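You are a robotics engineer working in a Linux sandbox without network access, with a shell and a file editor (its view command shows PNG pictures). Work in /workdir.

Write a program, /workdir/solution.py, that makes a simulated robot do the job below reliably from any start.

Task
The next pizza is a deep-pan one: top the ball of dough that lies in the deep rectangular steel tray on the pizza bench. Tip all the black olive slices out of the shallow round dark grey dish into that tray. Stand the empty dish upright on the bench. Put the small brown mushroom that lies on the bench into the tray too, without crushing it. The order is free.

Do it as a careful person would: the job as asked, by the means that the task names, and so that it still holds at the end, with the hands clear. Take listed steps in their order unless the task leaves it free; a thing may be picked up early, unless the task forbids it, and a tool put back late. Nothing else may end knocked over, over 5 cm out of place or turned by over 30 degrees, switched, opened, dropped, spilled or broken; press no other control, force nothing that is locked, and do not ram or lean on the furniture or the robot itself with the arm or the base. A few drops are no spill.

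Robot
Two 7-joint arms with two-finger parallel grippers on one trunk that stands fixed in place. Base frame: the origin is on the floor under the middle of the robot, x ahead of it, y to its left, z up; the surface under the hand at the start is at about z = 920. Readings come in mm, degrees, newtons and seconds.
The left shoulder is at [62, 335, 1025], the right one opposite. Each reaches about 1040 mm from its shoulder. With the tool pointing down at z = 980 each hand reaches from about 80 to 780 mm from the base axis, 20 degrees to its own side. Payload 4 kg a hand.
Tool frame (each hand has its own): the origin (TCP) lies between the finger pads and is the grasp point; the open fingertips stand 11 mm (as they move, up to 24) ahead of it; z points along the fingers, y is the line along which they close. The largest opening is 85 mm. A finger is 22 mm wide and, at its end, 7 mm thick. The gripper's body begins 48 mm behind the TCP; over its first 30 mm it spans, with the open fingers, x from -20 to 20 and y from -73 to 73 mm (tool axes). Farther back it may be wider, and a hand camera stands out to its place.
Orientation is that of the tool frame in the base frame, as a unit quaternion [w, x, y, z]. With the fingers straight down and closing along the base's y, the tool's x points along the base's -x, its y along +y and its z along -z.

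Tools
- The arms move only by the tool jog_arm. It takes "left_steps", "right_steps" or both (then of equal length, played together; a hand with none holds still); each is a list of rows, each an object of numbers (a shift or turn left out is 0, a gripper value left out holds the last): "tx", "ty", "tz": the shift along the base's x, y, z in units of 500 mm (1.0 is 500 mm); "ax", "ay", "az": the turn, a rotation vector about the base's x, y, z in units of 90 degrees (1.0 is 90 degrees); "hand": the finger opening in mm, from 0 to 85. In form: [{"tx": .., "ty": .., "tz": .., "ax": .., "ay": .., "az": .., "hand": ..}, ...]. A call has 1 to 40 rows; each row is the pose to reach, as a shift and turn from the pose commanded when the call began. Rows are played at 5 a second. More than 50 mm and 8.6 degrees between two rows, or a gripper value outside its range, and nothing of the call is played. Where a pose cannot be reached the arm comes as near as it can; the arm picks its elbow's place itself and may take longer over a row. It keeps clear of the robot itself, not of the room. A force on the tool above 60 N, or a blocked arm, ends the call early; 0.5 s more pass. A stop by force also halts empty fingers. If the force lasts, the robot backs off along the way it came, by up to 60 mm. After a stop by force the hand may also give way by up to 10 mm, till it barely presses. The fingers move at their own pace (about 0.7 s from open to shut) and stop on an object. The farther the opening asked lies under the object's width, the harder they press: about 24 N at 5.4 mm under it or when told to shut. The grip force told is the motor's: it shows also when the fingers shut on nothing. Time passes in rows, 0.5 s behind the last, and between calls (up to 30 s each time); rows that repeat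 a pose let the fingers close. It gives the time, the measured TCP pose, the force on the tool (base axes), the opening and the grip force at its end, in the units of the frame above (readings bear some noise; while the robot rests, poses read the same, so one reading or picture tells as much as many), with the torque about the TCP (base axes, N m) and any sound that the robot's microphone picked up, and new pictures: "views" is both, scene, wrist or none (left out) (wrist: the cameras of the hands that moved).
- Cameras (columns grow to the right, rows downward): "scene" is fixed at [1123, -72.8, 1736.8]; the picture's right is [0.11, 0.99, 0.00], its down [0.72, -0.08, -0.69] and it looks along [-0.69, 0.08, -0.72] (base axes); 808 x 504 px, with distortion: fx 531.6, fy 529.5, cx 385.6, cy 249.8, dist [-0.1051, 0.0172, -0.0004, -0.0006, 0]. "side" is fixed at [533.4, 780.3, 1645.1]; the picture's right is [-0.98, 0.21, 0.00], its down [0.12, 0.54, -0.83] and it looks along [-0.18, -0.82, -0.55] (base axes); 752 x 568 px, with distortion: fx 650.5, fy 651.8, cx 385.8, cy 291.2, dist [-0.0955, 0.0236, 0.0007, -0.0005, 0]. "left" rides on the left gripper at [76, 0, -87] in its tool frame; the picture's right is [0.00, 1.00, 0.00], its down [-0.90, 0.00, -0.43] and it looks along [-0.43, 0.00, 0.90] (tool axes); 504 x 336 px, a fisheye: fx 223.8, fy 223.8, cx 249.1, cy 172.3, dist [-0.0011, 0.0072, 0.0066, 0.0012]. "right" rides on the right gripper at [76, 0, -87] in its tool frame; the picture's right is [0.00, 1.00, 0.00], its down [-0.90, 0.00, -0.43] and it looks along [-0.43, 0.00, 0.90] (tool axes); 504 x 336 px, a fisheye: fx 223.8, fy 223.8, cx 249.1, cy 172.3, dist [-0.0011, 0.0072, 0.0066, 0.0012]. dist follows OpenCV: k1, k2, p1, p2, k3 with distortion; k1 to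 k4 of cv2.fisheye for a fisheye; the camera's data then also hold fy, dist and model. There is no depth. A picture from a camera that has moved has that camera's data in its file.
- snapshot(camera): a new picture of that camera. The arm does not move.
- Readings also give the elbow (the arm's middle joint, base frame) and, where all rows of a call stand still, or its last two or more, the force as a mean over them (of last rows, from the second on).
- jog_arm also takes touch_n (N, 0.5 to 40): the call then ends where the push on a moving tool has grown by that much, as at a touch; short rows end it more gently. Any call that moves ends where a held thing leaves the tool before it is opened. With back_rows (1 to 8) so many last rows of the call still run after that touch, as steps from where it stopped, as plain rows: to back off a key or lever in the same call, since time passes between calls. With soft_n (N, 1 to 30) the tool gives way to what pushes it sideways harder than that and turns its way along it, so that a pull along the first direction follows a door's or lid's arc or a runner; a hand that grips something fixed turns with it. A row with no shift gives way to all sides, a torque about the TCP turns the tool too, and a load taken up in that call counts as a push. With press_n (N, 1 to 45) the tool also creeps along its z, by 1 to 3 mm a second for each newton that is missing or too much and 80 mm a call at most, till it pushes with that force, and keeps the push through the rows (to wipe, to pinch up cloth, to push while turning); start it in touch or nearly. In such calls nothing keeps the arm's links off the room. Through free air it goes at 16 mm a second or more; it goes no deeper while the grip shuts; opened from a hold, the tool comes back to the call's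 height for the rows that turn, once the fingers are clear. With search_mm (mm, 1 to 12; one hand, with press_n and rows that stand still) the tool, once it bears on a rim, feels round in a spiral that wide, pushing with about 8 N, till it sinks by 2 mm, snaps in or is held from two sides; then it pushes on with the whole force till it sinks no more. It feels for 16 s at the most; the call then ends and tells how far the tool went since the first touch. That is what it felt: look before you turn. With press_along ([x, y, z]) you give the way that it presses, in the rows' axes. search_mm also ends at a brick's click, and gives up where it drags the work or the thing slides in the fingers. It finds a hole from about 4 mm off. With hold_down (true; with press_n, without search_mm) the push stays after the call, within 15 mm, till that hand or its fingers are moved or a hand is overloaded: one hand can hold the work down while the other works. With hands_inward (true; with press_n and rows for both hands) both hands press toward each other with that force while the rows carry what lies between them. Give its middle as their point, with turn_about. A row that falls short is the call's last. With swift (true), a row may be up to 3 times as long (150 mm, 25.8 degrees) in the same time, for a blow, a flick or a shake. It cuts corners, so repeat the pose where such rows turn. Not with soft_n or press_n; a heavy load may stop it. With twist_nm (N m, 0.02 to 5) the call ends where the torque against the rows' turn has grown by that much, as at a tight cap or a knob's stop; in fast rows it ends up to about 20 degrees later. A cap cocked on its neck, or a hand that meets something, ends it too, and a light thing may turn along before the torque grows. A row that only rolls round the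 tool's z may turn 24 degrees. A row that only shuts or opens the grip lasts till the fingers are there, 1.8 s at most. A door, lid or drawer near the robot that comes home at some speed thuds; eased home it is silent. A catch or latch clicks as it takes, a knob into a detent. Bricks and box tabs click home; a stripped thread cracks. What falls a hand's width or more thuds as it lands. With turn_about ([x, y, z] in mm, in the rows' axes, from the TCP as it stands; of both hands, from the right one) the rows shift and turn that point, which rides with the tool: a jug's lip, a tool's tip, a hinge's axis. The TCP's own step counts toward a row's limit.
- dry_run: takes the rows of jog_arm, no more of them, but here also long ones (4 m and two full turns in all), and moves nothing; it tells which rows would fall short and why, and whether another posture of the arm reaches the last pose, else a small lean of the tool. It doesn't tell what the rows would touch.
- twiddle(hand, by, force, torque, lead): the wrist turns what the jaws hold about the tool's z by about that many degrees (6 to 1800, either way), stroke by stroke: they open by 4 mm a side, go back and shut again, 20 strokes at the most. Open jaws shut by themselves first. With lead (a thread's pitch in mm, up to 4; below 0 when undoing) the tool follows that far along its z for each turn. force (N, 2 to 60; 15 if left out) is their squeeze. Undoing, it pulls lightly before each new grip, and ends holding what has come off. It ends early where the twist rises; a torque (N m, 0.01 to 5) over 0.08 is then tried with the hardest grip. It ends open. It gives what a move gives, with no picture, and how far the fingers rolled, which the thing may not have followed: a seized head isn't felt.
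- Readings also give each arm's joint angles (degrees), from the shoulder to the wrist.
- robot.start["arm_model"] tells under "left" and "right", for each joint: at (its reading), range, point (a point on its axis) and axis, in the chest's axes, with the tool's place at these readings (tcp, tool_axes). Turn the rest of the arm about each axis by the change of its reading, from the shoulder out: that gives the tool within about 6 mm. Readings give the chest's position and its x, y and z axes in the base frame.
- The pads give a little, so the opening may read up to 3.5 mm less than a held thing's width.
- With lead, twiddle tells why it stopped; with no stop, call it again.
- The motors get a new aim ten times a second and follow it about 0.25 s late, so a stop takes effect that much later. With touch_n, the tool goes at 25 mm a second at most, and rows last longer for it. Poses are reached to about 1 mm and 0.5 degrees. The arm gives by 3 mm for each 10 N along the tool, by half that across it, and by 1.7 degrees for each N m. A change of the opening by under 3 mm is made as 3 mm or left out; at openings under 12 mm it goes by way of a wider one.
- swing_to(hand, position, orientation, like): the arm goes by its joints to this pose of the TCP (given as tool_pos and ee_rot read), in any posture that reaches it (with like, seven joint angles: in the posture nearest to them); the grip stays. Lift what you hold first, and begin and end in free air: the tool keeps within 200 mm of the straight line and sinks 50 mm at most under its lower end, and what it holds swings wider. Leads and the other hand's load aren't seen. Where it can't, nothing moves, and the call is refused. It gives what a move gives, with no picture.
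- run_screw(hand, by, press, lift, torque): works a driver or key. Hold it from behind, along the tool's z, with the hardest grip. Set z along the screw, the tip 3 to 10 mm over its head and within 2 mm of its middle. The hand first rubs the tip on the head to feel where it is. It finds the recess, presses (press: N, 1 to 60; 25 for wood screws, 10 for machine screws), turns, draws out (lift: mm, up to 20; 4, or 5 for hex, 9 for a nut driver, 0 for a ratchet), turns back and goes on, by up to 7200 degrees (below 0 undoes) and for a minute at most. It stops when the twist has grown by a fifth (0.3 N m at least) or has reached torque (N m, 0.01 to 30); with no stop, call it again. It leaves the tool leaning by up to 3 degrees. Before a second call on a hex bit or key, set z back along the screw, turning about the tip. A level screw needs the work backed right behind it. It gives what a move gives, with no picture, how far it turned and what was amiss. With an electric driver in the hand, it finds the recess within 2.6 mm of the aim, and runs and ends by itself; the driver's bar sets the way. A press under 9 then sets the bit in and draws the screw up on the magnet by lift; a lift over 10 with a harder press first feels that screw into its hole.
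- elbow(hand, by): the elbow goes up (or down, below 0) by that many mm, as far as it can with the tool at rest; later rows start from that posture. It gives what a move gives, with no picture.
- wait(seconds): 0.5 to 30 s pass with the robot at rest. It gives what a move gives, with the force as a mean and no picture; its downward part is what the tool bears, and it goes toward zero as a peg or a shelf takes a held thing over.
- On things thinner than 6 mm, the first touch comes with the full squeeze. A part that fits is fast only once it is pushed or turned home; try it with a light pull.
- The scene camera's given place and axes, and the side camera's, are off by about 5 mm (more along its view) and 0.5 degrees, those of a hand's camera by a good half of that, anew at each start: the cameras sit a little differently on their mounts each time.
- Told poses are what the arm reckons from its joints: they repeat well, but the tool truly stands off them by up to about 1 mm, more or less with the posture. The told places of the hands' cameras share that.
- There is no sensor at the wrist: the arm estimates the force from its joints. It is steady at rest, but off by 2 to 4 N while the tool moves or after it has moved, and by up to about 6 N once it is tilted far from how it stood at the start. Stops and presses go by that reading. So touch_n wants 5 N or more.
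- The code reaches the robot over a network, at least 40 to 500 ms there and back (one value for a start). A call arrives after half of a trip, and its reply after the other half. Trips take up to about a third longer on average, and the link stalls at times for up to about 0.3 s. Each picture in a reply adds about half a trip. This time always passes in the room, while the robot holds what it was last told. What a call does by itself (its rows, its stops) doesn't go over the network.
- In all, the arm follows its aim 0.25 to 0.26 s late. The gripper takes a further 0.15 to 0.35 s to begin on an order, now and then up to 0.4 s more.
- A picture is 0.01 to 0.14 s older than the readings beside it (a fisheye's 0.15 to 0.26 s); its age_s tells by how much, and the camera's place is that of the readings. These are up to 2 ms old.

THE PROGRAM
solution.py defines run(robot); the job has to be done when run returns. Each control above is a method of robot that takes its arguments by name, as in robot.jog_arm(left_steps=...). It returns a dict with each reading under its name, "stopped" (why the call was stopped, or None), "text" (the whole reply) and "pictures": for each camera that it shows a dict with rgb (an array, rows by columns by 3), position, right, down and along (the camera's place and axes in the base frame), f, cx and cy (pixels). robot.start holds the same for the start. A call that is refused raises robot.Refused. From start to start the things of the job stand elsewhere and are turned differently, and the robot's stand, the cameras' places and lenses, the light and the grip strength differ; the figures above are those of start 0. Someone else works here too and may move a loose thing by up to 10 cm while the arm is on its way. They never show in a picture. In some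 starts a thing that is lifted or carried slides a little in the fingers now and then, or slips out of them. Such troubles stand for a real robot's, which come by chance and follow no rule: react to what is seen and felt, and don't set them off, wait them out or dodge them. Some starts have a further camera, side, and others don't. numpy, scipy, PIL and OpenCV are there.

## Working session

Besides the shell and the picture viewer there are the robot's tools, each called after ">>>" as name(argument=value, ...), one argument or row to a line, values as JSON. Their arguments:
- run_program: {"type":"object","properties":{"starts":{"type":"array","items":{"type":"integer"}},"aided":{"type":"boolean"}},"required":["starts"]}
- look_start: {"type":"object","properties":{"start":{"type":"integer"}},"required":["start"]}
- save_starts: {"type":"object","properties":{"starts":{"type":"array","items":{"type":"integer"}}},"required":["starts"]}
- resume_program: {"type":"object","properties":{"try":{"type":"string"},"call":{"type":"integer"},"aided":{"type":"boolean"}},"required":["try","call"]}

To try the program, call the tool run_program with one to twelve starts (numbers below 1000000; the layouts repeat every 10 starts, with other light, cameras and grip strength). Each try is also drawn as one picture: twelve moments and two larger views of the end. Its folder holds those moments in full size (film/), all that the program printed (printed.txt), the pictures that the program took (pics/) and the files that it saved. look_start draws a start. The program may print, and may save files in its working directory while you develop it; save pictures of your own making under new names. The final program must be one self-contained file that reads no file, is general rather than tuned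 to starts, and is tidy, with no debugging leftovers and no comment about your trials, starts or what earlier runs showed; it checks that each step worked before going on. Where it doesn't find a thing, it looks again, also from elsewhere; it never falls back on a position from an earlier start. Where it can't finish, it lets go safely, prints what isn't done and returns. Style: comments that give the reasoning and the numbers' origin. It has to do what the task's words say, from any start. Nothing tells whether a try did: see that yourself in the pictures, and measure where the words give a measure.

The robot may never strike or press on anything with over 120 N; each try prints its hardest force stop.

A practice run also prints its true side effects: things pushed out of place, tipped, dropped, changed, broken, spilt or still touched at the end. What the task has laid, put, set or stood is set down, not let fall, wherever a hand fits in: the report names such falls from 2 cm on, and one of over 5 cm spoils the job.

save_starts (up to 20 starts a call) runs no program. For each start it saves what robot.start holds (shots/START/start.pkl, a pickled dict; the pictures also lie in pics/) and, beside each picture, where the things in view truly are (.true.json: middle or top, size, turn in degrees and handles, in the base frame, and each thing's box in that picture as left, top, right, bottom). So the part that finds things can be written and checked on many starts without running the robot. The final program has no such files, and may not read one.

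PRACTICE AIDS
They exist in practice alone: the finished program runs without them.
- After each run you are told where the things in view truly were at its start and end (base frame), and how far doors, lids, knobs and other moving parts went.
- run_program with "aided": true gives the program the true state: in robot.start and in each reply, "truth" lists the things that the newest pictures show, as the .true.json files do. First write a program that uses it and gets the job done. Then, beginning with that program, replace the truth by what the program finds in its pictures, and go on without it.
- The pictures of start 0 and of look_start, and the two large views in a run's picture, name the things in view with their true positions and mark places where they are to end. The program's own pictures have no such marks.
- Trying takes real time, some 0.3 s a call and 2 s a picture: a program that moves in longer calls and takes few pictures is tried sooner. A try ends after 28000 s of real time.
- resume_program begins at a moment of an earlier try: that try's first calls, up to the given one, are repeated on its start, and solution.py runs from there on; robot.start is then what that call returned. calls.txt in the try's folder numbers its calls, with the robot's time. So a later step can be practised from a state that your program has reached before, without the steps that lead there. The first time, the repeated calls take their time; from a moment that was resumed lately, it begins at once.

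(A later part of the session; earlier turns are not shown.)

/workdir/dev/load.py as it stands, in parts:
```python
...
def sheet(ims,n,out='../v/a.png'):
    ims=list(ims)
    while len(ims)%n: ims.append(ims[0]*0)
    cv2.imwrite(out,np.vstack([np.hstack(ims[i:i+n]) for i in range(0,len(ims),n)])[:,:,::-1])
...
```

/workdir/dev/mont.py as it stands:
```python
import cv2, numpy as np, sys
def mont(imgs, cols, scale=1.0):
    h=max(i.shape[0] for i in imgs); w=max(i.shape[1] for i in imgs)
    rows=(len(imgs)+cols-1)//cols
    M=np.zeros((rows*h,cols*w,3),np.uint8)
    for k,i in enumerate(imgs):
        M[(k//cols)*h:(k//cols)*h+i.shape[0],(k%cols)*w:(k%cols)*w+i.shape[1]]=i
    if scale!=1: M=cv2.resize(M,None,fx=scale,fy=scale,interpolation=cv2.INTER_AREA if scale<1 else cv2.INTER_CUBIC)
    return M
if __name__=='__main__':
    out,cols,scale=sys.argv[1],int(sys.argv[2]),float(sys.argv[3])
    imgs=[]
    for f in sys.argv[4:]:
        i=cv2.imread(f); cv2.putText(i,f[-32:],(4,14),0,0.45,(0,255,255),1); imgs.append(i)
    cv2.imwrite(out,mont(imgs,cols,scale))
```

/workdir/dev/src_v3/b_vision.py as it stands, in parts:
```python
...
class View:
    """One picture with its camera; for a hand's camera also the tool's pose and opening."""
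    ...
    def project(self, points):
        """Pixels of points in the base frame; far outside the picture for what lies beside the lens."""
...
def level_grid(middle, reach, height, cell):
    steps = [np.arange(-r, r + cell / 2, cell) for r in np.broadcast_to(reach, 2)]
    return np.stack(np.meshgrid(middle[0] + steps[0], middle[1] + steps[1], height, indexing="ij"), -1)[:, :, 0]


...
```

```bash
cd /workdir; cat src/d_hand.py src/e_plan.py; cat dev/load.py; cat dev/hook.py
```

```text
# ---------------------------------------------------------------- the arms

SAFE_Z = TRAY_Z + 70    # from here up a hand, also with the mushroom in it, passes over everything
PINCH_Z = BENCH_Z + 32  # the cap's widest part then lies on the pads, 15 mm above the fingertips


class Hand:
    """One arm with its gripper and its camera."""

    def __init__(self, robot, side):
        self.robot, self.side, self.reply = robot, side, robot.start
        self.sign = 1 if side == "left" else -1
        self.parked = False
        self.still_holds = None  # while something is carried: a test for whether it is still there
        self.camera_offset = np.zeros(3)  # in the tool's frame
        model = robot.start["arm_model"][side]
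        shoulder, elbow, wrist = np.array(model["point"])[[1, 3, 5]]
        self.shoulder = robot.start["chest position"] + shoulder @ robot.start["chest axes"]
        self.length = np.linalg.norm(model["tcp"] - wrist)
        # 35 mm short of a straight arm, where the joints would race.
        self.reach = np.linalg.norm(elbow - shoulder) + np.linalg.norm(wrist - elbow) - 35

    def read(self, name):
        return self.reply[f"{self.side}_{name}"]

    def pose(self):
        return np.array(self.read("tool_pos")), Rotation.from_quat(np.roll(self.read("ee_rot"), -1)).as_matrix()

    def view(self):
        tool = self.pose()
        picture = self.robot.snapshot(camera=self.side)["pictures"][self.side]
        return View(picture, tool[1] @ self.camera_offset, tool, self.read("width"))

    def wrist(self, pose):
        return backed(pose, self.length)[0]

    def stretch(self, pose):
        return np.linalg.norm(self.wrist(pose) - self.shoulder)

    def within_reach(self, pose):
        """The pose with the tool leaned toward the shoulder as far as the arm's length asks."""
        for _ in range(30):
            if self.stretch(pose) <= self.reach:
                break
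            pose = pose[0], turn(np.cross(pose[1][:, 2], pose[0] - self.shoulder), 1.5) @ pose[1]
        return pose

    def twist(self, pose):
        """The tool's yaw against the arm's own direction, 0 to 360: the last joint can't turn through 0."""
        return self.sign * (bearing(-pose[1][:, 0]) - bearing(self.wrist(pose) - self.shoulder)) % 360

    def downward(self, point, twist, lean=0):
        """The pose with the fingers pointing down at a point, leaned about the line along which they close."""
        point = np.array(point, float)
        yaw = bearing(point - self.shoulder) + self.sign * twist
        return self.within_reach((point, turn(Z, yaw) @ DOWN @ turn(Y, lean)))

    def steps(self, way, mm, degrees):
        """Poses from here through those of `way`, at most so far apart."""
        poses = []
        for (start, axes), end in zip([self.pose()] + way, way):
            shift, swing = end[0] - start, Rotation.from_matrix(end[1] @ axes.T).as_rotvec()
            count = int(max(np.linalg.norm(shift) / mm, np.degrees(np.linalg.norm(swing)) / degrees)) + 1
            poses += [(start + part * shift, Rotation.from_rotvec(part * swing).as_matrix() @ axes)
                      for part in np.arange(1, count + 1) / count]
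        return poses

    def rows(self, poses):
        """Rows count from the measured pose, which also makes up for the arm's give under a load."""
        start, axes = self.pose()
        rows = [np.r_[(point - start) / 500, Rotation.from_matrix(to @ axes.T).as_rotvec(degrees=True) / 90]
                for point, to in poses]
        return [dict(zip(("tx", "ty", "tz", "ax", "ay", "az"), map(float, row))) for row in rows]

    def can(self, way):
        reply = self.robot.dry_run(**{f"{self.side}_steps": self.rows(way)})
        return "fall short" not in reply["text"]

    def gap(self, pose):
        """How far the tool is from a pose; a degree counts as 2 mm."""
        point, axes = compose(inverse(self.pose()), pose)
        return np.linalg.norm(point) + 2 * np.degrees(Rotation.from_matrix(axes).magnitude())

    def move(self, way, mm=35, degrees=7.5, touch=None):
        """Follow the poses of `way`. With touch (N) it ends at a touch, and returns whether there was one."""
        self.parked = False
        guard = {} if touch is None else {"touch_n": touch}
        ahead = self.steps(way, mm, degrees)
        while ahead:
            part = ahead[:20]  # so that a call's rotation vectors stay under half a turn
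            rows = self.rows(self.steps(part[:1], mm + 1, degrees + 0.5) + part[1:])
            self.reply = self.robot.jog_arm(**{f"{self.side}_steps": rows}, **guard)
            stopped = self.reply["stopped"]
            if stopped and "left the tool" in stopped:
                # A light hold can lose touch for a moment, so it is tested before it is given up.
                if self.still_holds and not self.holds():
                    raise Trouble("it slipped out of the fingers")
            elif stopped and touch:
                return True
            elif stopped:
                raise Trouble(stopped)
            # A call also ends at a row that falls a little short; the rest may well be in reach.
            gaps = [self.gap(pose) for pose in part]
            ahead = ahead[len(part) if gaps[-1] < 12 and not stopped else int(np.argmin(gaps)) + 1:]
            if min(gaps) > (40 if ahead else 12):
                raise Trouble(f"the {self.side} hand can't reach")
        return False

    def grip(self, *openings):
        """Set the fingers to each opening in turn; the last row is repeated so that they settle."""
        rows = [{"hand": float(opening)} for opening in openings + openings[-1:] * 3]
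        self.reply = self.robot.jog_arm(**{f"{self.side}_steps": rows})
        if self.reply["stopped"]:  # nudging a light thing can end the call while the fingers still go on
            self.reply = self.robot.wait(seconds=1)

    def squeeze(self):
        """The grip force, as the mean of four readings: a light one wavers by 0.3 N."""
        return np.mean([self.robot.wait(seconds=0.5)[f"{self.side}_finger_force"] for _ in range(4)])

    def holds(self):
        return self.still_holds is not None and self.still_holds()

    def route(self, pose):
        """The way to a pose; a long turn gets a stop half way, so that it goes round the free side."""
        here = self.pose()
        if abs(self.twist(here) - self.twist(pose)) < 150:
            return [pose]
        return [self.downward((here[0] + pose[0]) / 2, (self.twist(here) + self.twist(pose)) / 2), pose]

    def rise(self, height=SAFE_Z):
        point, axes = self.pose()
        if point[2] < height - 5:
            self.move([self.within_reach((np.r_[point[:2], height], axes))], mm=25)

    def lower(self):
        """Go straight down till what is held rests on something, at most to the height it was taken at."""
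        point, axes = self.pose()
        self.move([(np.r_[point[:2], PINCH_Z], axes)], mm=5, touch=6)

    def swing(self, pose, posture=None):
        """Go by the joints into a posture, by default with the elbow up; a swing may sink by 50 mm."""
        self.rise(SAFE_Z + 50)
        self.parked = False
        self.reply = self.robot.swing_to(
            hand=self.side, position=pose[0].tolist(),
            orientation=np.roll(Rotation.from_matrix(pose[1]).as_quat(), 1).tolist(),
            like=posture or [0, 0, 0, 80, 0, 100, 180 - self.twist(pose)])
        if self.reply["stopped"]:
            raise Trouble(self.reply["stopped"])

    def park(self):
        """Wait high up before its own shoulder, out of the other arm's way."""
        if not self.parked:
            self.swing(self.downward((340, 370 * self.sign, 1200), 30))
            self.parked = True


# ---------------------------------------------------------------- where the hands go

PINCH_OPENING = 72.0  # 11 mm of play on each side of the cap
WALL_OPENING = 26.0   # 10 mm of play on each side of the dish's wall; the lower finger still clears the bench
WALL_DEPTH = 40.0     # of the fingertips below the rim: the deeper, the less the dish's weight pries them apart
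TWISTS = np.arange(30, 331, 10)


def plan_pinch(hand, mushroom, tray, dish):
    """The grasp on the mushroom that keeps the hand, and its camera's sight, clear of tray and dish."""
    points = np.vstack([gripper_points(PINCH_OPENING, 12), np.linspace(CAMERA, CAP_RADIUS * X, 12)])
    options = []
    for twist, lean in itertools.product(TWISTS, (0, -15, 15, -30, 30, -45, 45)):
        pose = hand.downward(np.r_[mushroom, PINCH_Z], twist, lean)
        room = clearance(place(pose, points), tray, dish=dish)
        options.append((min(room, 15) - abs(lean) / 3 - abs(twist - 90) / 100, room, pose))
    _, room, pose = max(options, key=lambda option: option[0])
    if room < 2:
        raise Trouble("no hand fits round the mushroom")
    return pose


def plan_spot(hand, tray, dough, height):
    """The pose in the tray that leaves most room round hand and mushroom, with little turning to get there."""
    cap = circle(CAP_RADIUS, 12)[0] - 15 * Z
    points = np.vstack([gripper_points(2 * CAP_RADIUS + 14, 16), cap * [1, 1, -1]])
    now = hand.twist(hand.pose())
    options = []
    for spot in place(tray_pose(tray), level_grid((0, 0), (96, 72), height - TRAY_Z, 12).reshape(-1, 3)):
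        if clearance(spot + cap, tray, dough) > 12:
            for twist in TWISTS[::2]:
                pose = hand.downward(spot, twist)
                room = clearance(place(pose, points), tray, dough)
                effort = tilt_of(-pose[1][:, 2]) + abs(twist - now) / 60 + apart(spot, hand.shoulder) / 40
                options.append((min(room, 20) - effort, room, pose))
    _, room, pose = max(options, key=lambda option: option[0], default=(0, 0, None))
    if room < 5:
        raise Trouble("there is no room for the mushroom in the tray")
    return pose


def wall_grip(hand):
    """The tool's pose on the dish's wall, in the dish's frame, whose x points to the pouring lip.

    The fingers lie along the wall. They hold it 140 degrees from the lip: out of the
    olives' way, with the weight hanging nearly along them while it pours, and the camera on top."""
    out = turn(Z, 140 * hand.sign) @ X
    up = np.sin(np.radians(WALL_LEAN)) * out + np.cos(np.radians(WALL_LEAN)) * Z
    camera = hand.sign * np.cross(Z, out)
    return (DISH_RADIUS - 2) * out - (WALL_DEPTH - 24) * up, np.c_[camera, np.cross(camera, up), -up]


FULL_TILT = 132  # the last slices catch on the lip and hang there up to about 125 degrees
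CARRY = TRAY_HEIGHT + 60  # the lift that takes the dish over the flange even if it sags by 20 degrees
FOLDED = 275  # the least distance from shoulder to wrist; the elbow's stop is at 243
# The pour swings the elbow half way round the shoulder's upright axis. Begun from these joint angles,
# that takes the first joint toward its middle; in the mirror posture it would run into its stop.
POURING_POSTURE = [110, 30, 70, 100, -15, 60, 55]


def tipped(hand, tray, tilt, lift=0):
    """The dish's pose over the tray at this tilt.

    It pours toward the arm's own side, which the wrist can follow well past the upright. The lip
    stays 25 mm short of the middle, as the olives fly on. It sinks to just above the flange as
    soon as the dish's bottom has risen clear of it, and rises again as the hand comes down."""
    heading = turn(Z, hand.sign * np.interp(tilt, (20, 60, 120), (40, 60, 80)))
    height = TRAY_Z + lift + np.interp(tilt, (20, 45, 65, 110, FULL_TILT), (64, 26, 8, 8, 30))
    axes = heading @ turn(Y, tilt)
    pose = np.r_[tray[:2], height] - 25 * heading[:, 0] - DISH_RADIUS * axes[:, 0], axes
    # The tray is wide enough to bring the lip up to 40 mm nearer where the arm is too short.
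    tool = compose(pose, wall_grip(hand))
    nearer = (hand.shoulder - hand.wrist(tool)) * [1, 1, 0]
    return shifted(pose, np.clip(1.2 * (hand.stretch(tool) - hand.reach), 0, 40) * nearer / np.linalg.norm(nearer))


def wall_grasp(hand, dish, yaw=40):
    """At a yaw of 40 degrees the grasp lies on the side of the dish that faces the robot."""
    return compose(standing(dish, hand.sign * yaw), wall_grip(hand))


def slack(hand, dish, tray):
    """How far the arm stays from being folded up at the dish and from being stretched out over the tray."""
    return min(hand.stretch(wall_grasp(hand, dish)) - FOLDED,
               hand.reach - hand.stretch(compose(tipped(hand, tray, 45), wall_grip(hand))))


def plan_wall_grasp(hand, dish, tray):
    """A grasp from which the arm, in the posture that it has, can do the whole pour; or None."""
    pour = [compose(tipped(hand, tray, tilt), wall_grip(hand)) for tilt in (20, 45, 65, 90, 110, FULL_TILT)]
    for yaw in (40, 55, 25, 70, 10):
        grasp = wall_grasp(hand, dish, yaw)
        if (hand.stretch(grasp) > FOLDED and clearance(place(grasp, gripper_points(WALL_OPENING, 12)), tray) > 10
                and hand.can([shifted(grasp, CARRY * Z), grasp, shifted(grasp, CARRY * Z)] + pour)):
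            return grasp
    return None


def plan_stand(dish, tray, bare):
    """The dish's pose on the bench from which it goes straight up past the tray's flange.

    That is its own place, unless it and the tray have been moved together. It then gives way by
    preference toward `bare`, where nothing lies, and hardly toward the robot, where the bench ends."""
    spots = level_grid(dish[0], (20, 400), RIM_Z, 5).reshape(-1, 3)
    spots = spots[beside_tray(spots, tray) > DISH_RADIUS + 12]
    way = np.linalg.norm(spots - dish[0], axis=1) + 0.5 * np.linalg.norm(spots[:, :2] - bare, axis=1)
    return spots[way.argmin()], dish[1]
import glob,json,pickle,sys
sys.path.insert(0,'/workdir/dev')
from mont import mont
for f in sorted(glob.glob('/workdir/src/*.py')): exec(compile(open(f).read(),f,'exec'))
def q2R(q): return Rotation.from_quat([q[1],q[2],q[3],q[0]]).as_matrix()
def views_of(rep):
    out={}
    for n,p in rep.get('pictures',{}).items():
        if n in('left','right'): out[n]=View(p,0,(np.array(rep[n+'_tool_pos']),q2R(rep[n+'_ee_rot'])),rep[n+'_width'])
        else: out[n]=View(p)
    return out
def shot(i):
    s=pickle.load(open(f'/workdir/shots/{i}/start.pkl','rb')); t={}
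    for f in glob.glob(f'/workdir/shots/{i}/pics/000_*.true.json'):
        for x in json.load(open(f))['things']: t[x['name']]=x
    return s,t
def truth(rep): return {t['name']:t for t in (rep['truth']['things'] if isinstance(rep['truth'],dict) else rep['truth'])}

def logs(pat='*'):
    for f in sorted(glob.glob(f'/workdir/runs/{pat}/log.pkl')):
        last={}
        for tag,rep in pickle.load(open(f,'rb')):
            if not isinstance(rep,dict): continue
            last={**last,'pictures':{},**rep}; yield f.split('/')[-2],tag,last
def oscore(view, dish):
    inside = np.zeros_like(view.free)
    cv2.fillPoly(inside, [view.project(place(dish, circle(DISH_RADIUS - 14)[0])).astype(np.int32)], 1)
    size = 4 * view.camera["f"] / np.linalg.norm(place(dish, -DISH_HEIGHT * Z) - view.position)  # 4 mm
    down, right = np.gradient(view.grey - ndimage.gaussian_filter(view.grey, size / 2))
    slope = (right + 1j * down) * (inside & view.free)
    field = slope ** 2 / (np.abs(slope) ** 2 + EDGE ** 2)
    e = ndimage.gaussian_filter(np.abs(field), size) - np.abs(ndimage.gaussian_filter(field, size))
    return e,inside
def sheet(ims,n,out='../v/a.png'):
    ims=list(ims)
    while len(ims)%n: ims.append(ims[0]*0)
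    cv2.imwrite(out,np.vstack([np.hstack(ims[i:i+n]) for i in range(0,len(ims),n)])[:,:,::-1])
class RH: sign=-1


# ---- practice hook
import pickle as _pickle
_run = run
_MODE = set("@MODE@".split())
class _Spy:
    def __init__(s, robot):
        s._r = robot; s.log = []; s.start = dict(robot.start); s.Refused = robot.Refused; s.t = 0
        if 'noside' in _MODE: s.start['pictures'] = {k: v for k, v in s.start['pictures'].items() if k != 'side'}
    def __getattr__(s, name):
        f = getattr(s._r, name)
        def call(**kw):
            import sys
            fr = sys._getframe(1); tag = []
            while fr and fr.f_code.co_name not in ('run', 'insist', 'step'): tag.append(fr.f_code.co_name); fr = fr.f_back
            r = f(**kw); s.t = r.get('time_s', s.t)
            s.log.append(('/'.join(tag[::-1]), {**r, 'call': name, 'kw': kw}))
            if r.get('stopped') and 'stand_dish' not in tag and 'pinch' not in tag: print('   stop', s.t, '/'.join(tag[::-1]), r['stopped'][:90])
            if 'outlooks' in tag and name == 'swing_to': print('   outlook', s.t, '/'.join(tag[::-1]))
            return r
        return call
def run(robot):
    spy = _Spy(robot); spy.log.append(('start', dict(robot.start)))
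    try: _run(spy)
    finally: _pickle.dump(spy.log, open('log.pkl', 'wb'))
```

```bash
cd /workdir; cat src/b_vision.py src/c_find.py; for d in runs/037_*; do echo $d; cat $d/printed.txt; ls $d; done
```

```text
# ---------------------------------------------------------------- pictures

EDGE = 0.03  # the step in log brightness per pixel that counts as half an edge; grain stays under it


class View:
    """One picture with its camera; for a hand's camera also the tool's pose and opening."""

    def __init__(self, picture, offset=0.0, tool=None, opening=None):
        self.camera, self.tool = picture, tool
        self.position = np.array(picture["position"], float) + offset
        self.axes = np.array([picture["right"], picture["down"], picture["along"]], float)
        # In the logarithm a step counts alike in light and shade; the 20 tames the grain in black.
        colour = np.log(cv2.GaussianBlur(picture["rgb"].astype(np.float32), (0, 0), 0.7) + 20)
        self.grey = colour.mean(axis=2)
        self.slope = np.dstack(np.gradient(self.grey)[::-1])
        self.free = np.ones(self.grey.shape, np.uint8)
        if tool is not None:
            # Left out: the black beyond the fisheye's round picture, and the hand's own fingers.
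            rows, columns = np.indices(self.grey.shape)
            self.free[np.hypot(columns - picture["cx"], rows - picture["cy"]) > 0.5 * self.grey.shape[1]] = 0
            fingers = gripper_points(opening, 2.5)
            pixels = self.project(place(tool, fingers[fingers[:, 2] > -78])).astype(int)
            self.free[tuple(np.clip(pixels[:, ::-1], 0, np.subtract(self.free.shape, 1)).T)] = 0
            self.free = cv2.erode(self.free, np.ones((9, 9), np.uint8))
        # Most of the room is steel and stone: the lit half gives the camera's exposure and colour cast.
        lit = (self.free > 0) & (self.grey >= np.median(self.grey[self.free > 0]))
        red, green, blue = np.moveaxis(colour, -1, 0)
        self.grey, self.warmth, self.green = (
            a - np.median(a[lit]) for a in (self.grey, red - blue, green - (red + blue) / 2))

    def project(self, points):
        """Pixels of points in the base frame; far outside the picture for what lies beside the lens."""
        camera = self.camera
        x, y, z = np.moveaxis((points - self.position) @ self.axes.T, -1, 0)
        k = list(camera.get("dist", [])) + [0] * 5
        radius = np.hypot(x, y) + 1e-9
        angle = np.arctan2(radius, z)
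        if camera.get("model") == "fisheye":
            angle = np.minimum(angle, 1.5)
            scale = angle * np.polyval([k[3], k[2], k[1], k[0], 1], angle ** 2) / radius
            u, v = x * scale, y * scale
        else:
            scale = np.tan(np.minimum(angle, 0.95)) / radius  # beyond that the lens model folds back
            x, y = x * scale, y * scale
            r2 = x * x + y * y
            scale = np.polyval([k[4], k[1], k[0], 1], r2)
            u = x * scale + 2 * k[2] * x * y + k[3] * (r2 + 2 * x * x)
            v = y * scale + 2 * k[3] * x * y + k[2] * (r2 + 2 * y * y)
        return np.stack([camera["cx"] + camera["f"] * u,
                         camera["cy"] + camera.get("fy", camera["f"]) * v], axis=-1).astype(np.float32)

    def sample(self, image, pixels):
        """The image's values at a list or a grid of pixels, and whether the room is seen there."""
        if pixels.ndim == 2:
            return tuple(a[0] for a in self.sample(image, pixels[None]))
        return (cv2.remap(image, pixels, None, cv2.INTER_LINEAR, borderMode=cv2.BORDER_REPLICATE),
                cv2.remap(self.free, pixels, None, cv2.INTER_NEAREST) > 0)

    def error(self, point):
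        """How far off this camera may put a point: the task's figures for its mount, plus a pixel."""
        mount, slant = (3.0, 0.005) if self.tool is not None else (7.0, 0.009)
        return mount + np.linalg.norm(point - self.position) * (slant + 1 / self.camera["f"])


def level_grid(middle, reach, height, cell):
    steps = [np.arange(-r, r + cell / 2, cell) for r in np.broadcast_to(reach, 2)]
    return np.stack(np.meshgrid(middle[0] + steps[0], middle[1] + steps[1], height, indexing="ij"), -1)[:, :, 0]


def cell_of(grid):
    return np.linalg.norm(grid[1, 0] - grid[0, 0])


def outline_match(view, grid, outline, yaws):
    """For each yaw and cell: the share of an outline laid there that falls on edges running along it.

    Edges count by their direction alone, since steel is now lighter and now darker than what is
    behind it. A direction is kept as a complex number of twice its angle, which drops its sign."""
    cell = cell_of(grid)
    pixels = view.project(grid)
    slope, seen = view.sample(view.slope, pixels)
    by_x, by_y = ((slope * step).sum(axis=2) for step in np.gradient(pixels, axis=(0, 1)))
    strength = (slope ** 2).sum(axis=2)
    field = seen * strength / (strength + EDGE ** 2) * np.exp(2j * np.arctan2(by_y, by_x))
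    shape = [fft.next_fast_len(n) for n in field.shape]
    spectrum = fft.fft2(ndimage.gaussian_filter(field, 0.7).astype(np.complex64), shape)
    for yaw in yaws:
        points, normals = (a @ turn(Z, yaw).T for a in outline)
        stencil = np.zeros(shape, np.complex64)
        np.add.at(stencil, tuple(np.rint(points[:, :2] / cell).astype(int).T), (normals @ [1, 1j, 0]) ** 2)
        yield fft.ifft2(spectrum * fft.fft2(stencil).conj()).real[:len(field), :field.shape[1]] / len(points)


def ring_mean(values, seen, grid, inner, outer):
    """Round each cell, the mean of what is seen between two radii; it fades where little is seen."""
    cell = cell_of(grid)
    steps = cell * np.arange(-int(outer / cell), int(outer / cell) + 1)
    radius = np.hypot(*np.meshgrid(steps, steps))
    ring = ((inner <= radius) & (radius <= outer)).astype(np.float32)
    total, share = (cv2.filter2D(a.astype(np.float32), -1, ring / ring.sum(), borderType=cv2.BORDER_CONSTANT)
                    for a in (values * seen, seen))
    return total / np.maximum(share, 0.6)


# ---------------------------------------------------------------- finding the things

def agree(views, grid, scores, least):
    """Where the cameras together see a thing: (x, y, index of its variant), or None.

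    scores holds for each view an array over variants and cells. Each view's peaks are widened by
    its error before they are summed; those that score `least` there are then averaged, the
    exact cameras counting most. What only looks alike lies at another height, and falls apart."""
    cell = cell_of(grid)
    plays = [int(1.5 * view.error(grid.mean(axis=(0, 1))) / cell) + 1 for view in views]
    total = sum(ndimage.maximum_filter(np.maximum(score, 0) ** 2, (1, 2 * play + 1, 2 * play + 1))
                for score, play in zip(scores, plays))
    variant, i, j = np.unravel_index(total.argmax(), total.shape)
    places, weights = [], []
    for view, score, play in zip(views, scores, plays):
        window = np.s_[max(i - 2 * play, 0):i + 2 * play + 1, max(j - 2 * play, 0):j + 2 * play + 1]
        peak = score[variant][window]
        if peak.max() >= least:
            places.append(grid[window][peak >= 0.97 * peak.max()].mean(axis=0))
            weights.append((peak.max() / view.error(places[-1])) ** 2)
    return np.r_[np.average(places, axis=0, weights=weights)[:2], variant] if places else None


def search_grid(near, size, height, cell, within=MOVED_BY):
    """Round a thing's last place as far as it may have been moved, or else all that the arms reach."""
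    if near is None:
        return level_grid((500, 0), np.add((350, 600), size), height, 1.5 * cell)
    return level_grid(near, within + size, height, cell)


def find_tray(views, near=None):
    """The tray's (x, y, yaw), by the two edges of its flange, which lie 2 mm under its rounded top."""
    grid = search_grid(near, TRAY_HALF[0] + 15, TRAY_Z - 2, 2.5)
    yaws = np.arange(0, 180, 2.5) if near is None else near[2] + np.arange(-35, 36, 2.5)
    scores = [np.array(list(outline_match(view, grid, flange(), yaws))) for view in views]
    found = agree(views, grid, scores, 0.35)
    return None if found is None else np.r_[found[:2], yaws[int(found[2])]]


def find_dish(views, near=None):
    """The middle of the upright dish, by its rim. Among other bowls it is the one that is dark inside."""
    grid = search_grid(near, DISH_RADIUS, RIM_Z, 1.5)
    scores = []
    for view in views:
        score = next(outline_match(view, grid, circle(DISH_RADIUS, 180), [0]))
        if near is None:
            # Olives are half as bright as the lit room (-0.7 in the logarithm), cheese as bright as it.
            inside = ring_mean(*view.sample(view.grey, view.project(grid - 20 * Z)), grid, 0, 45)
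            score = score * np.clip(inside / -0.45, 0, 1)
        scores.append(score[None])
    found = agree(views, grid, scores, 0.5)
    return None if found is None else found[:2]


def brown(view):
    """0 to 1 for the mushroom's hue. Its cap's warmth is 0.45, its pale underside's 0.15; olives and
    sauce have less green than it, oil and crust more."""
    warmth = (np.clip(view.warmth / 0.15, 0, 1) + np.clip(view.warmth / 0.4, 0, 1)) / 2
    return warmth * np.clip(2 - np.abs(view.green - 0.08 * view.warmth) / 0.025, 0, 1)


def blob_match(view, values, grid, radius):
    """For each cell: by how much a disc there stands out against the ring round it."""
    values, seen = view.sample(values, view.project(grid))
    return (ring_mean(values, seen, grid, 0, radius) - ring_mean(values, seen, grid, radius + 2, radius + 16))[None]


def find_mushroom(views, near=None, within=MOVED_BY):
    """The middle of the mushroom: a brown spot of its size with nothing brown round it.

    In full view it scores over 0.7. The end of a wooden handle can come near that, so a
    weaker spot is believed only close to where the mushroom was."""
    grid = search_grid(near, CAP_RADIUS, BENCH_Z + CAP_LEVEL, 1.5, within)
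    scores = [blob_match(view, brown(view), grid, CAP_RADIUS) for view in views]
    found = agree(views, grid, scores, 0.68 if near is None else 0.4)
    return None if found is None else found[:2]


def mushroom_in_hand(view):
    """How far ahead of the TCP the mushroom sits in the fingers; None if it isn't there.

    The camera looks at the fingers from the side, so what lies farther out shows nearer to it."""
    grid = level_grid((0, 0), 70, 0, 1.5)
    score = blob_match(view, brown(view), place(view.tool, grid), CAP_RADIUS)[0]
    x, y, _ = grid[score >= score.max() - 0.02].mean(axis=0)
    depth = x * CAMERA[2] / (x - CAMERA[0])
    return depth if score.max() > 0.35 and abs(y) < 12 and abs(depth) < 30 else None


def find_dough(views, tray):
    """The middle of the dough in the tray's frame: it is brighter and yellower than the steel round it."""
    grid = level_grid(tray, TRAY_HALF[0], BENCH_Z + DOUGH_HEIGHT / 2, 3)
    fits = (np.abs(place(inverse(tray_pose(tray)), grid)[..., :2]) < TRAY_HALF - TRAY_FLANGE - DOUGH_RADIUS).all(2)
    scores = [fits * blob_match(view, 3 * view.warmth + 8 * view.green + 0.3 * view.grey, grid, DOUGH_RADIUS)
              for view in views]
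    found = agree(views, grid, scores, 0.2)
    return None if found is None else place(inverse(tray_pose(tray)), np.r_[found[:2], 0])[:2]


def fit_rim(view, dish, ways, spans):
    """Move the dish's pose so that its rim lies best on the edges of a close picture; None if it won't.

    Poses are in the frame of the camera's own tool. Each of `ways` is a shift and a turn about the TCP
    in degrees; it is tried up to its span either way, in steps of 2, then of 0.5. Each pixel of the
    rim counts alike, so the near side, where the fingers are, counts most."""
    rim = place(dish, circle(DISH_RADIUS, 100)[0])
    best = np.zeros(6)
    for spans, step in ((spans, 2), ([2] * len(spans), 0.5)):
        tries = best + np.array(list(itertools.product(*(np.arange(-s, s + 0.1, step) for s in spans)))) @ ways
        turns = Rotation.from_rotvec(tries[:, 3:], degrees=True).as_matrix()
        pixels = view.project(place(view.tool, rim @ turns.transpose(0, 2, 1) + tries[:, None, :3]))
        along = np.roll(pixels, 1, axis=1) - np.roll(pixels, -1, axis=1)
        length = np.linalg.norm(along, axis=2) + 1e-6
        slope, seen = view.sample(view.slope, pixels)
        strength, drift = (slope ** 2).sum(axis=2), ((slope * along).sum(axis=2) / length) ** 2
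        on_edge = (strength - 2 * drift) / (strength + EDGE ** 2)
        score = (on_edge * seen * length).sum(axis=1) / ((seen * length).sum(axis=1) + 50)
        best = tries[score.argmax()]
    if score.max() < 0.5:  # the rim scores about 0.8, chance up to 0.4
        return None
    return compose((best[:3], turns[score.argmax()]), dish)


def dish_up_close(view, near):
    """The middle of the dish on the bench, if it still stands about at `near`.

    A camera's place is least sure along its view, so that error is fitted too and then taken out."""
    ways = np.array([X, Y, view.axes[2]]) @ view.tool[1]
    dish = fit_rim(view, compose(inverse(view.tool), standing(near)), np.c_[ways, 0 * ways], (14, 14, 18))
    if dish is None:
        return None
    middle = compose(view.tool, dish)[0]
    return (middle - view.axes[2] * (middle[2] - RIM_Z) / view.axes[2, 2])[:2]


def olives_in(view, dish):
    """Whether olives lie in the dish: small rings have fine edges that run every way, which
    neither the glaze's soft highlights nor the one sharp edge round its floor have."""
    inside = np.zeros_like(view.free)
    cv2.fillPoly(inside, [view.project(place(dish, circle(DISH_RADIUS - 14)[0])).astype(np.int32)], 1)
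    size = 4 * view.camera["f"] / np.linalg.norm(place(dish, -DISH_HEIGHT * Z) - view.position)  # 4 mm
    down, right = np.gradient(view.grey - ndimage.gaussian_filter(view.grey, size / 2))
    slope = (right + 1j * down) * (inside & view.free)
    field = slope ** 2 / (np.abs(slope) ** 2 + EDGE ** 2)
    every_way = ndimage.gaussian_filter(np.abs(field), size) - np.abs(ndimage.gaussian_filter(field, size))
    return every_way.max() > 0.45  # a single slice gives 0.6, the bare dish up to 0.3
runs/037_start41
right 4.8 F0,1 d1 | 5.2 F2,-1 d0 | 5.2 F0,-1 d0 | 5.2 F0,1 d0 | 5.2 F1,-2 d0 | 5.6 F3,1 d1
calls.txt
film
film.png
pics
pics.pkl
printed.txt
solution.py
runs/037_start45
left 4.8 F0,-1 d0 | 5.1 F1,-1 d0 | 5.1 F-1,1 d0 | 6.1 F1,0 d0 | 6.1 F0,-2 d0 | 6.4 F0,-0 d1 | 6.1 F1,1 d0
calls.txt
film
film.png
pics
pics.pkl
printed.txt
solution.py
runs/037_start46
left 4.9 F1,-2 d0 | 4.9 F0,-1 d0 | 5.2 F0,-1 d1 | 5.2 F1,-1 d1 | 6.3 F1,1 d1 | 6.3 F1,-2 d0 | 6.3 F2,-4 d0 | 5.9 F0,-1 d0
calls.txt
film
film.png
pics
pics.pkl
printed.txt
solution.py
runs/037_start48
right 4.8 F1,1 d1 | 5.2 F0,0 d0 | 5.7 F0,3 d0 | 5.2 F1,-1 d0 | 5.7 F-0,-2 d0 | 6.3 F2,-1 d0 | 6.3 F-2,1 d0 | 6.3 F0,-0 d0 | 5.7 F3,-1 d0
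calls.txt
film
film.png
pics
pics.pkl
printed.txt
solution.py
```

```bash
cd /workdir/dev; cat > t38.py <<'E'
from load import *
pat=sys.argv[1]
ims=[]
for f in sorted(glob.glob(f'/workdir/runs/{pat}/pics.pkl')):
    P=pickle.load(open(f,'rb')); row=[]
    for k,(a,b) in enumerate(P):
        A=a[0]['rgb'].astype(np.float32);B=b[0]['rgb'].astype(np.float32)
        d=np.abs(cv2.GaussianBlur(A,(0,0),1.2)-cv2.GaussianBlur(B,(0,0),1.2)).mean(2)
        im=b[0]['rgb'].copy(); im=np.clip(im.astype(np.float32)*1.3,0,255).astype(np.uint8)
        im[d>14]=(255,0,0)
        im=cv2.resize(im[:, 60:444],(288,252),interpolation=cv2.INTER_AREA)
        cv2.putText(im,f.split('/')[-2][-7:]+' %d'%k,(4,14),0,0.45,(255,255,0),1)
        ims.append(im)
sheet(ims,6)
E
python3 t38.py '037_*'
```

```text
(no output)
```

View /workdir/v/a.png

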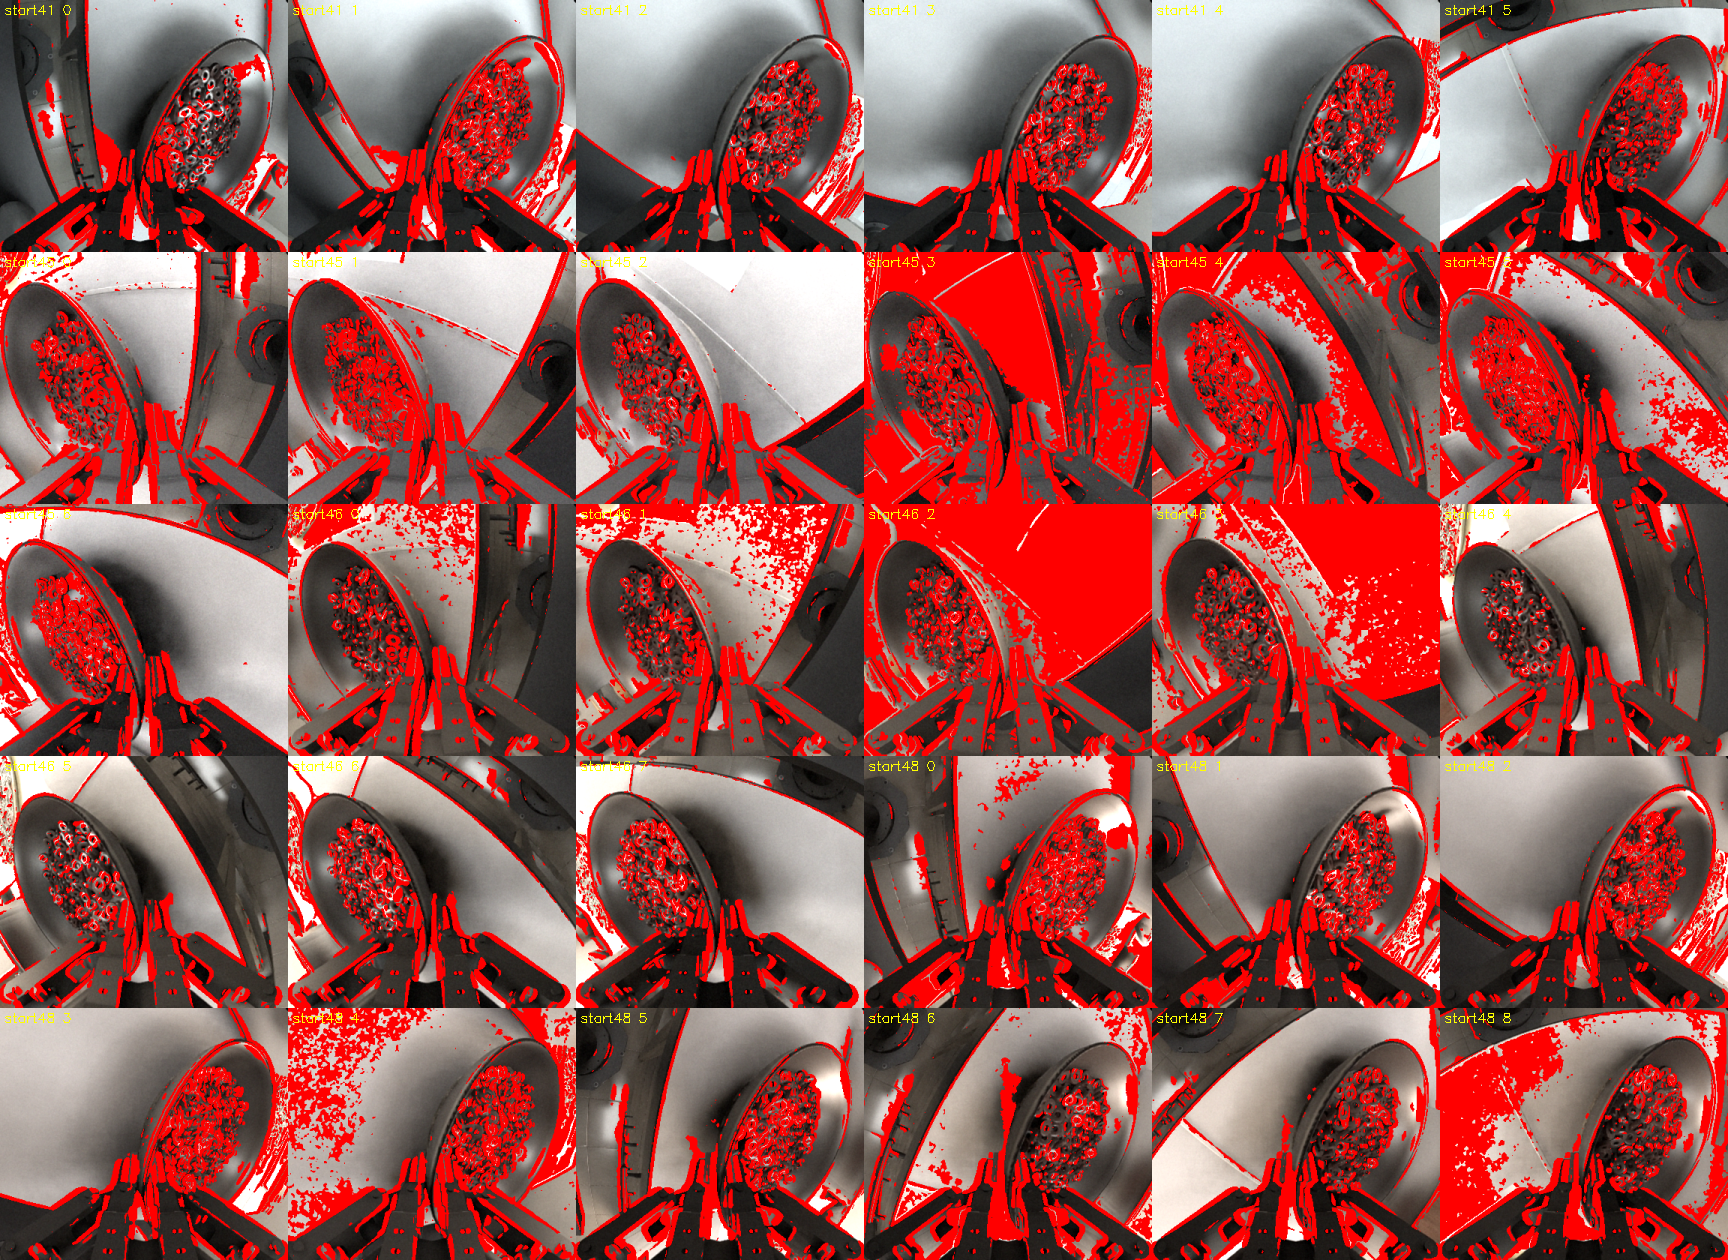

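```bash
cd /workdir/dev; cat > t39.py <<'E'
from load import *
pat=sys.argv[1]
ims=[]
for f in sorted(glob.glob(f'/workdir/runs/{pat}/pics.pkl')):
    P=pickle.load(open(f,'rb'))
    for pic in (P[0][0][1],P[-1][1][1]):
        v=View(pic); g=level_grid((480,0),(330,420),922,1.0)[::-1,::-1]
        im=cv2.remap(pic['rgb'],v.project(g),None,cv2.INTER_CUBIC)
        im=cv2.resize(im,(640,500),interpolation=cv2.INTER_AREA)
        cv2.putText(im,f.split('/')[-2][-7:],(4,14),0,0.5,(255,255,0),1)
        ims.append(im)
sheet(ims,2)
E
python3 t39.py '037_*'
```

```text
(no output)
```

View /workdir/v/a.png

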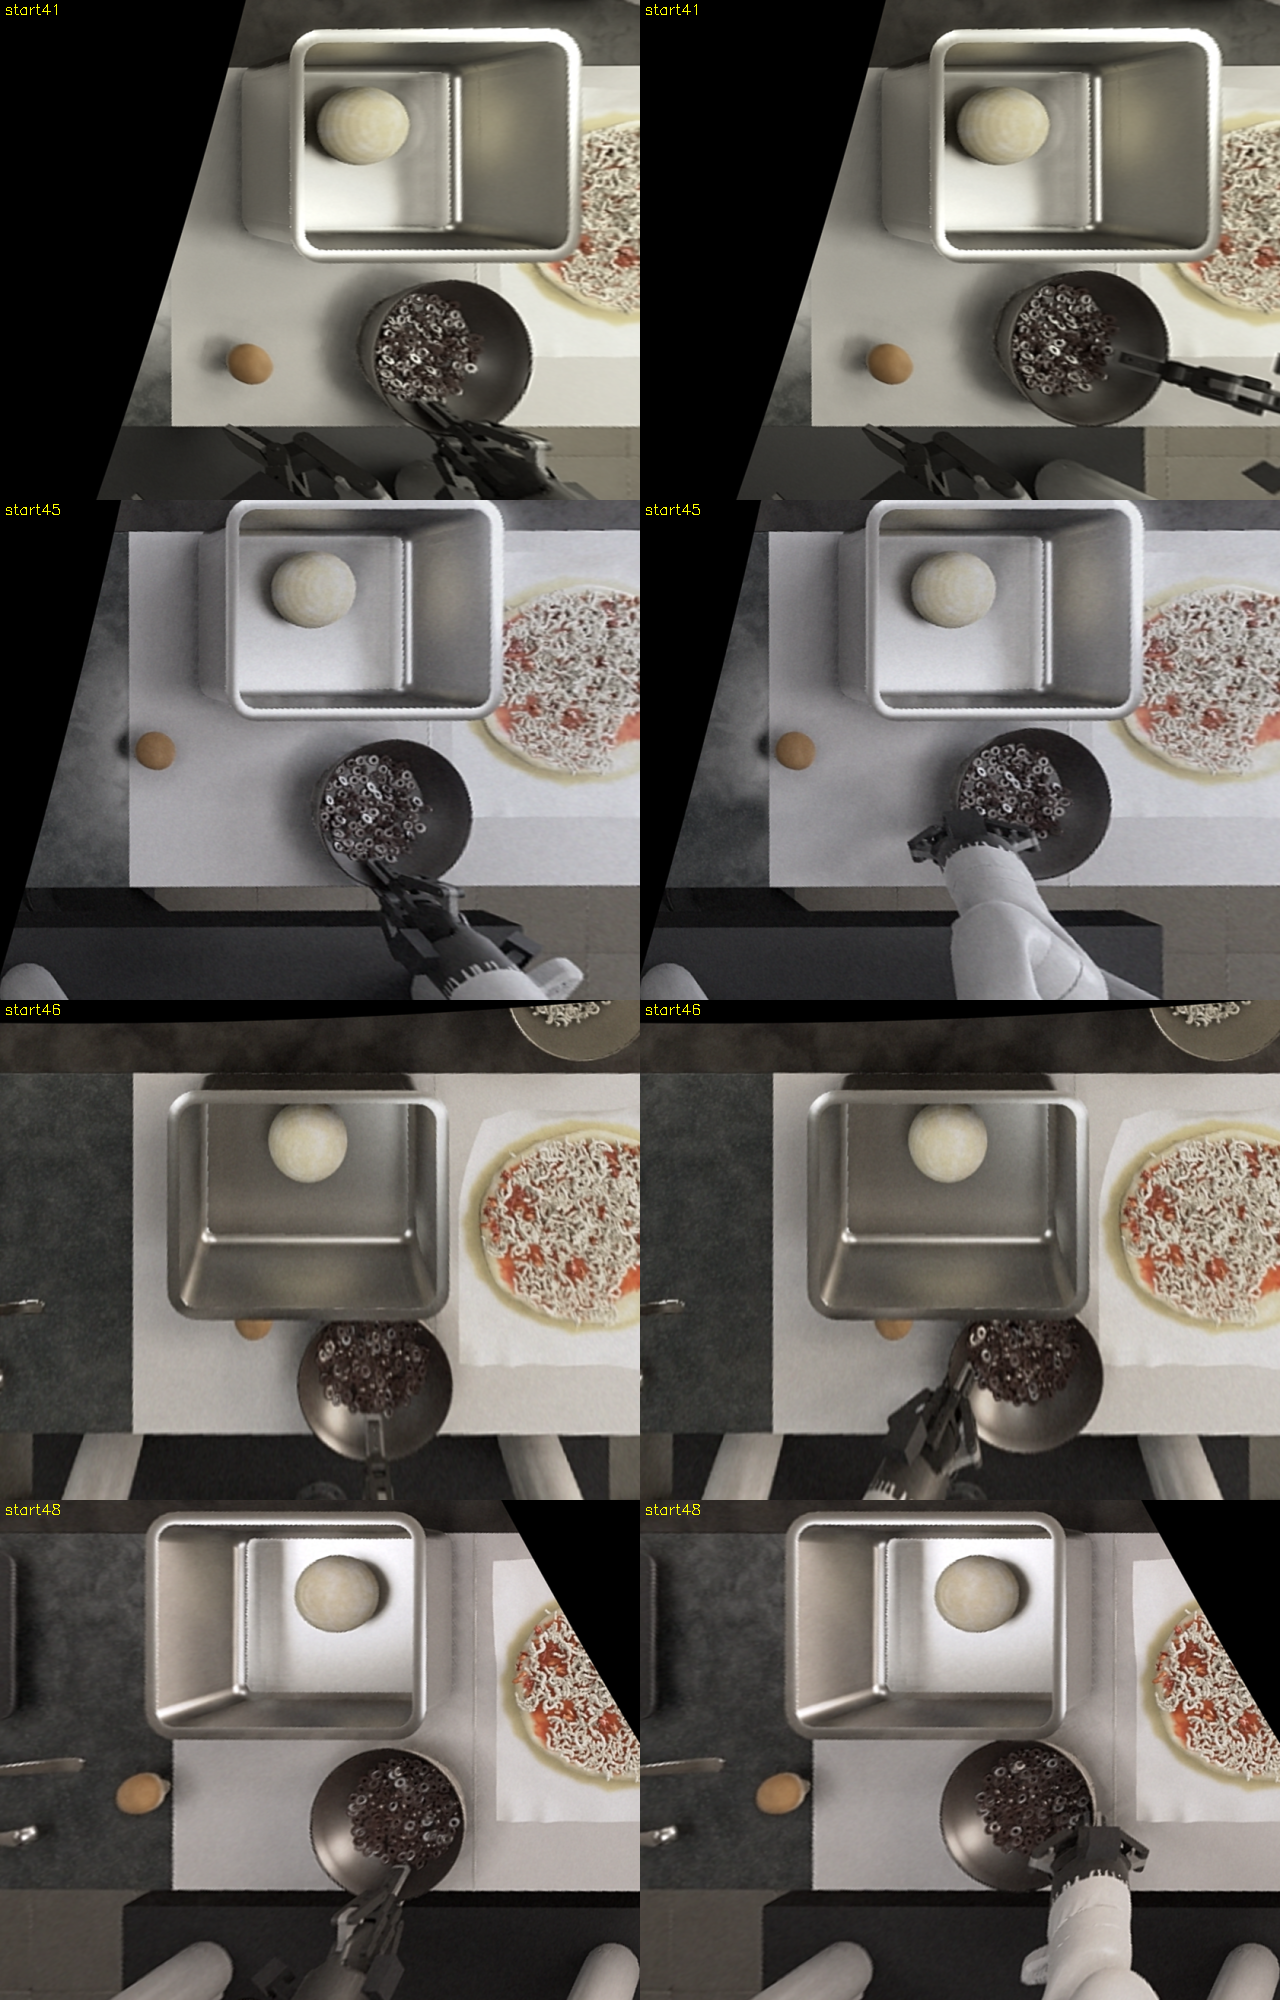

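```bash
cd /workdir; for d in runs/034_start45 runs/035_start45; do echo == $d; cat $d/printed.txt | head -20; diff <(cat src/*.py) $d/solution.py | head -70; done; grep -n "" runs/033_start45/calls.txt | sed -n 95,150p | cut -c1-170
```

```text
== runs/034_start45
1047a1048,1052
> 
> def run(robot):
>     robot.wait(seconds=1)
>     p = robot.snapshot(camera='scene')['pictures']['scene']; v = View(p); g = level_grid((500, -100), (200, 200), 925, 1.0)[::-1, ::-1]
>     cv2.imwrite('look.png', cv2.remap(p['rgb'], v.project(g), None, cv2.INTER_CUBIC)[:, :, ::-1])
== runs/035_start45
1047a1048,1052
> 
> def run(robot):
>     robot.wait(seconds=1)
>     p = robot.snapshot(camera='scene')['pictures']['scene']; v = View(p); g = level_grid((500, -100), (200, 200), 925, 1.0)[::-1, ::-1]
>     cv2.imwrite('look.png', cv2.remap(p['rgb'], v.project(g), None, cv2.INTER_CUBIC)[:, :, ::-1])
95:95 110.4 s snapshot
96:96 110.8 s snapshot
97:97 111.0 s snapshot
98:98 111.2 s snapshot
99:99 116.2 s jog_arm
100:100 119.5 s jog_arm
101:101 121.4 s jog_arm
102:102 121.5 s snapshot
103:103 126.5 s jog_arm
104:104 128.4 s jog_arm
105:105 128.5 s snapshot
106:106 128.9 s snapshot
107:107 129.1 s snapshot
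108:108 129.3 s snapshot
109:109 131.8 s jog_arm
110:110 132.0 s snapshot
111:111 133.6 s jog_arm
112:112 133.7 s snapshot
113:113 135.5 s jog_arm
114:114 135.6 s snapshot
115:115 139.3 s jog_arm
116:116 141.1 s jog_arm
117:117 142.7 s jog_arm
118:118 144.6 s jog_arm
119:119 144.7 s snapshot
120:120 144.9 s snapshot
121:121 145.1 s snapshot
122:122 147.2 s jog_arm
123:123 147.4 s snapshot
124:124 147.7 s snapshot
125:125 148.6 s jog_arm
126:126 156.0 s swing_to
```

```bash
cd /workdir/dev; cat > t40.py <<'E'
from load import *
L=pickle.load(open('/workdir/runs/033_start45/log.pkl','rb'))
n=0
for tag,r in L[1:]:
    if r['call']!='dry_run': n+=1
    if 'take_wall' in tag or ('move_dish/close_in' in tag and 'move' in tag.split('/')[-1:]):
        print(n,tag,r['call'],r.get('time_s'),r.get('left_width'),r.get('left_finger_force'),r.get('left_ft_force'),r.get('left_tool_pos'),r.get('right_width'))
E
python3 t40.py; sed -n 55,85p ../runs/033_start45/calls.txt
```

```text
63 move_dish/close_in/move jog_arm 82.6 26.4 0.0 [-0.8, -0.7, 0.7] [289.8, -67.7, 1105.4] 85.1
65 move_dish/close_in/move jog_arm 83.9 26.4 0.2 [-1.0, 0.0, 0.3] [291.6, -60.0, 1060.9] 85.1
67 move_dish/close_in/move jog_arm 85.3 26.4 0.0 [-0.9, 0.4, 1.2] [293.1, -59.8, 1025.3] 85.1
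69 move_dish/close_in/move jog_arm 86.4 26.4 0.0 [-0.4, 1.0, 0.7] [291.2, -61.5, 995.3] 85.1
71 move_dish/take_wall/move jog_arm 88.5 26.4 0.0 [-0.5, 0.3, 0.6] [303.6, -59.9, 971.5] 85.1
72 move_dish/take_wall/grip jog_arm 91.3 3.2 39.9 [-0.8, 0.1, -0.1] [304.3, -60.0, 971.1] 85.1
73 move_dish/take_wall/grip jog_arm 93.9 12.8 0.0 [-0.6, 0.0, 0.6] [303.9, -60.5, 971.2] 85.1
74 move_dish/take_wall/move jog_arm 95.5 12.8 0.1 [-0.3, 0.3, 0.8] [315.4, -58.9, 951.5] 85.1
75 move_dish/take_wall/grip jog_arm 97.3 5.6 43.2 [1.2, -0.4, 1.3] [315.9, -59.7, 951.7] 85.1
76 move_dish/take_wall/view snapshot None None None None None None
55 70.9 s jog_arm
56 72.5 s jog_arm
57 72.6 s snapshot
58 72.8 s snapshot
59 73.1 s snapshot
60 74.2 s jog_arm
61 79.1 s swing_to
62 79.2 s dry_run
63 81.2 s jog_arm
64 81.4 s dry_run
65 82.6 s jog_arm
66 82.7 s snapshot
67 83.9 s jog_arm
68 84.1 s snapshot
69 85.3 s jog_arm
70 85.4 s snapshot
71 86.4 s jog_arm
72 86.5 s snapshot
73 88.5 s jog_arm
74 91.3 s jog_arm
75 93.9 s jog_arm
76 95.5 s jog_arm
77 97.3 s jog_arm
78 97.5 s snapshot
79 97.7 s snapshot
80 98.0 s snapshot
81 98.2 s snapshot
82 99.8 s jog_arm
83 99.9 s snapshot
84 102.7 s jog_arm
85 102.8 s snapshot
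```

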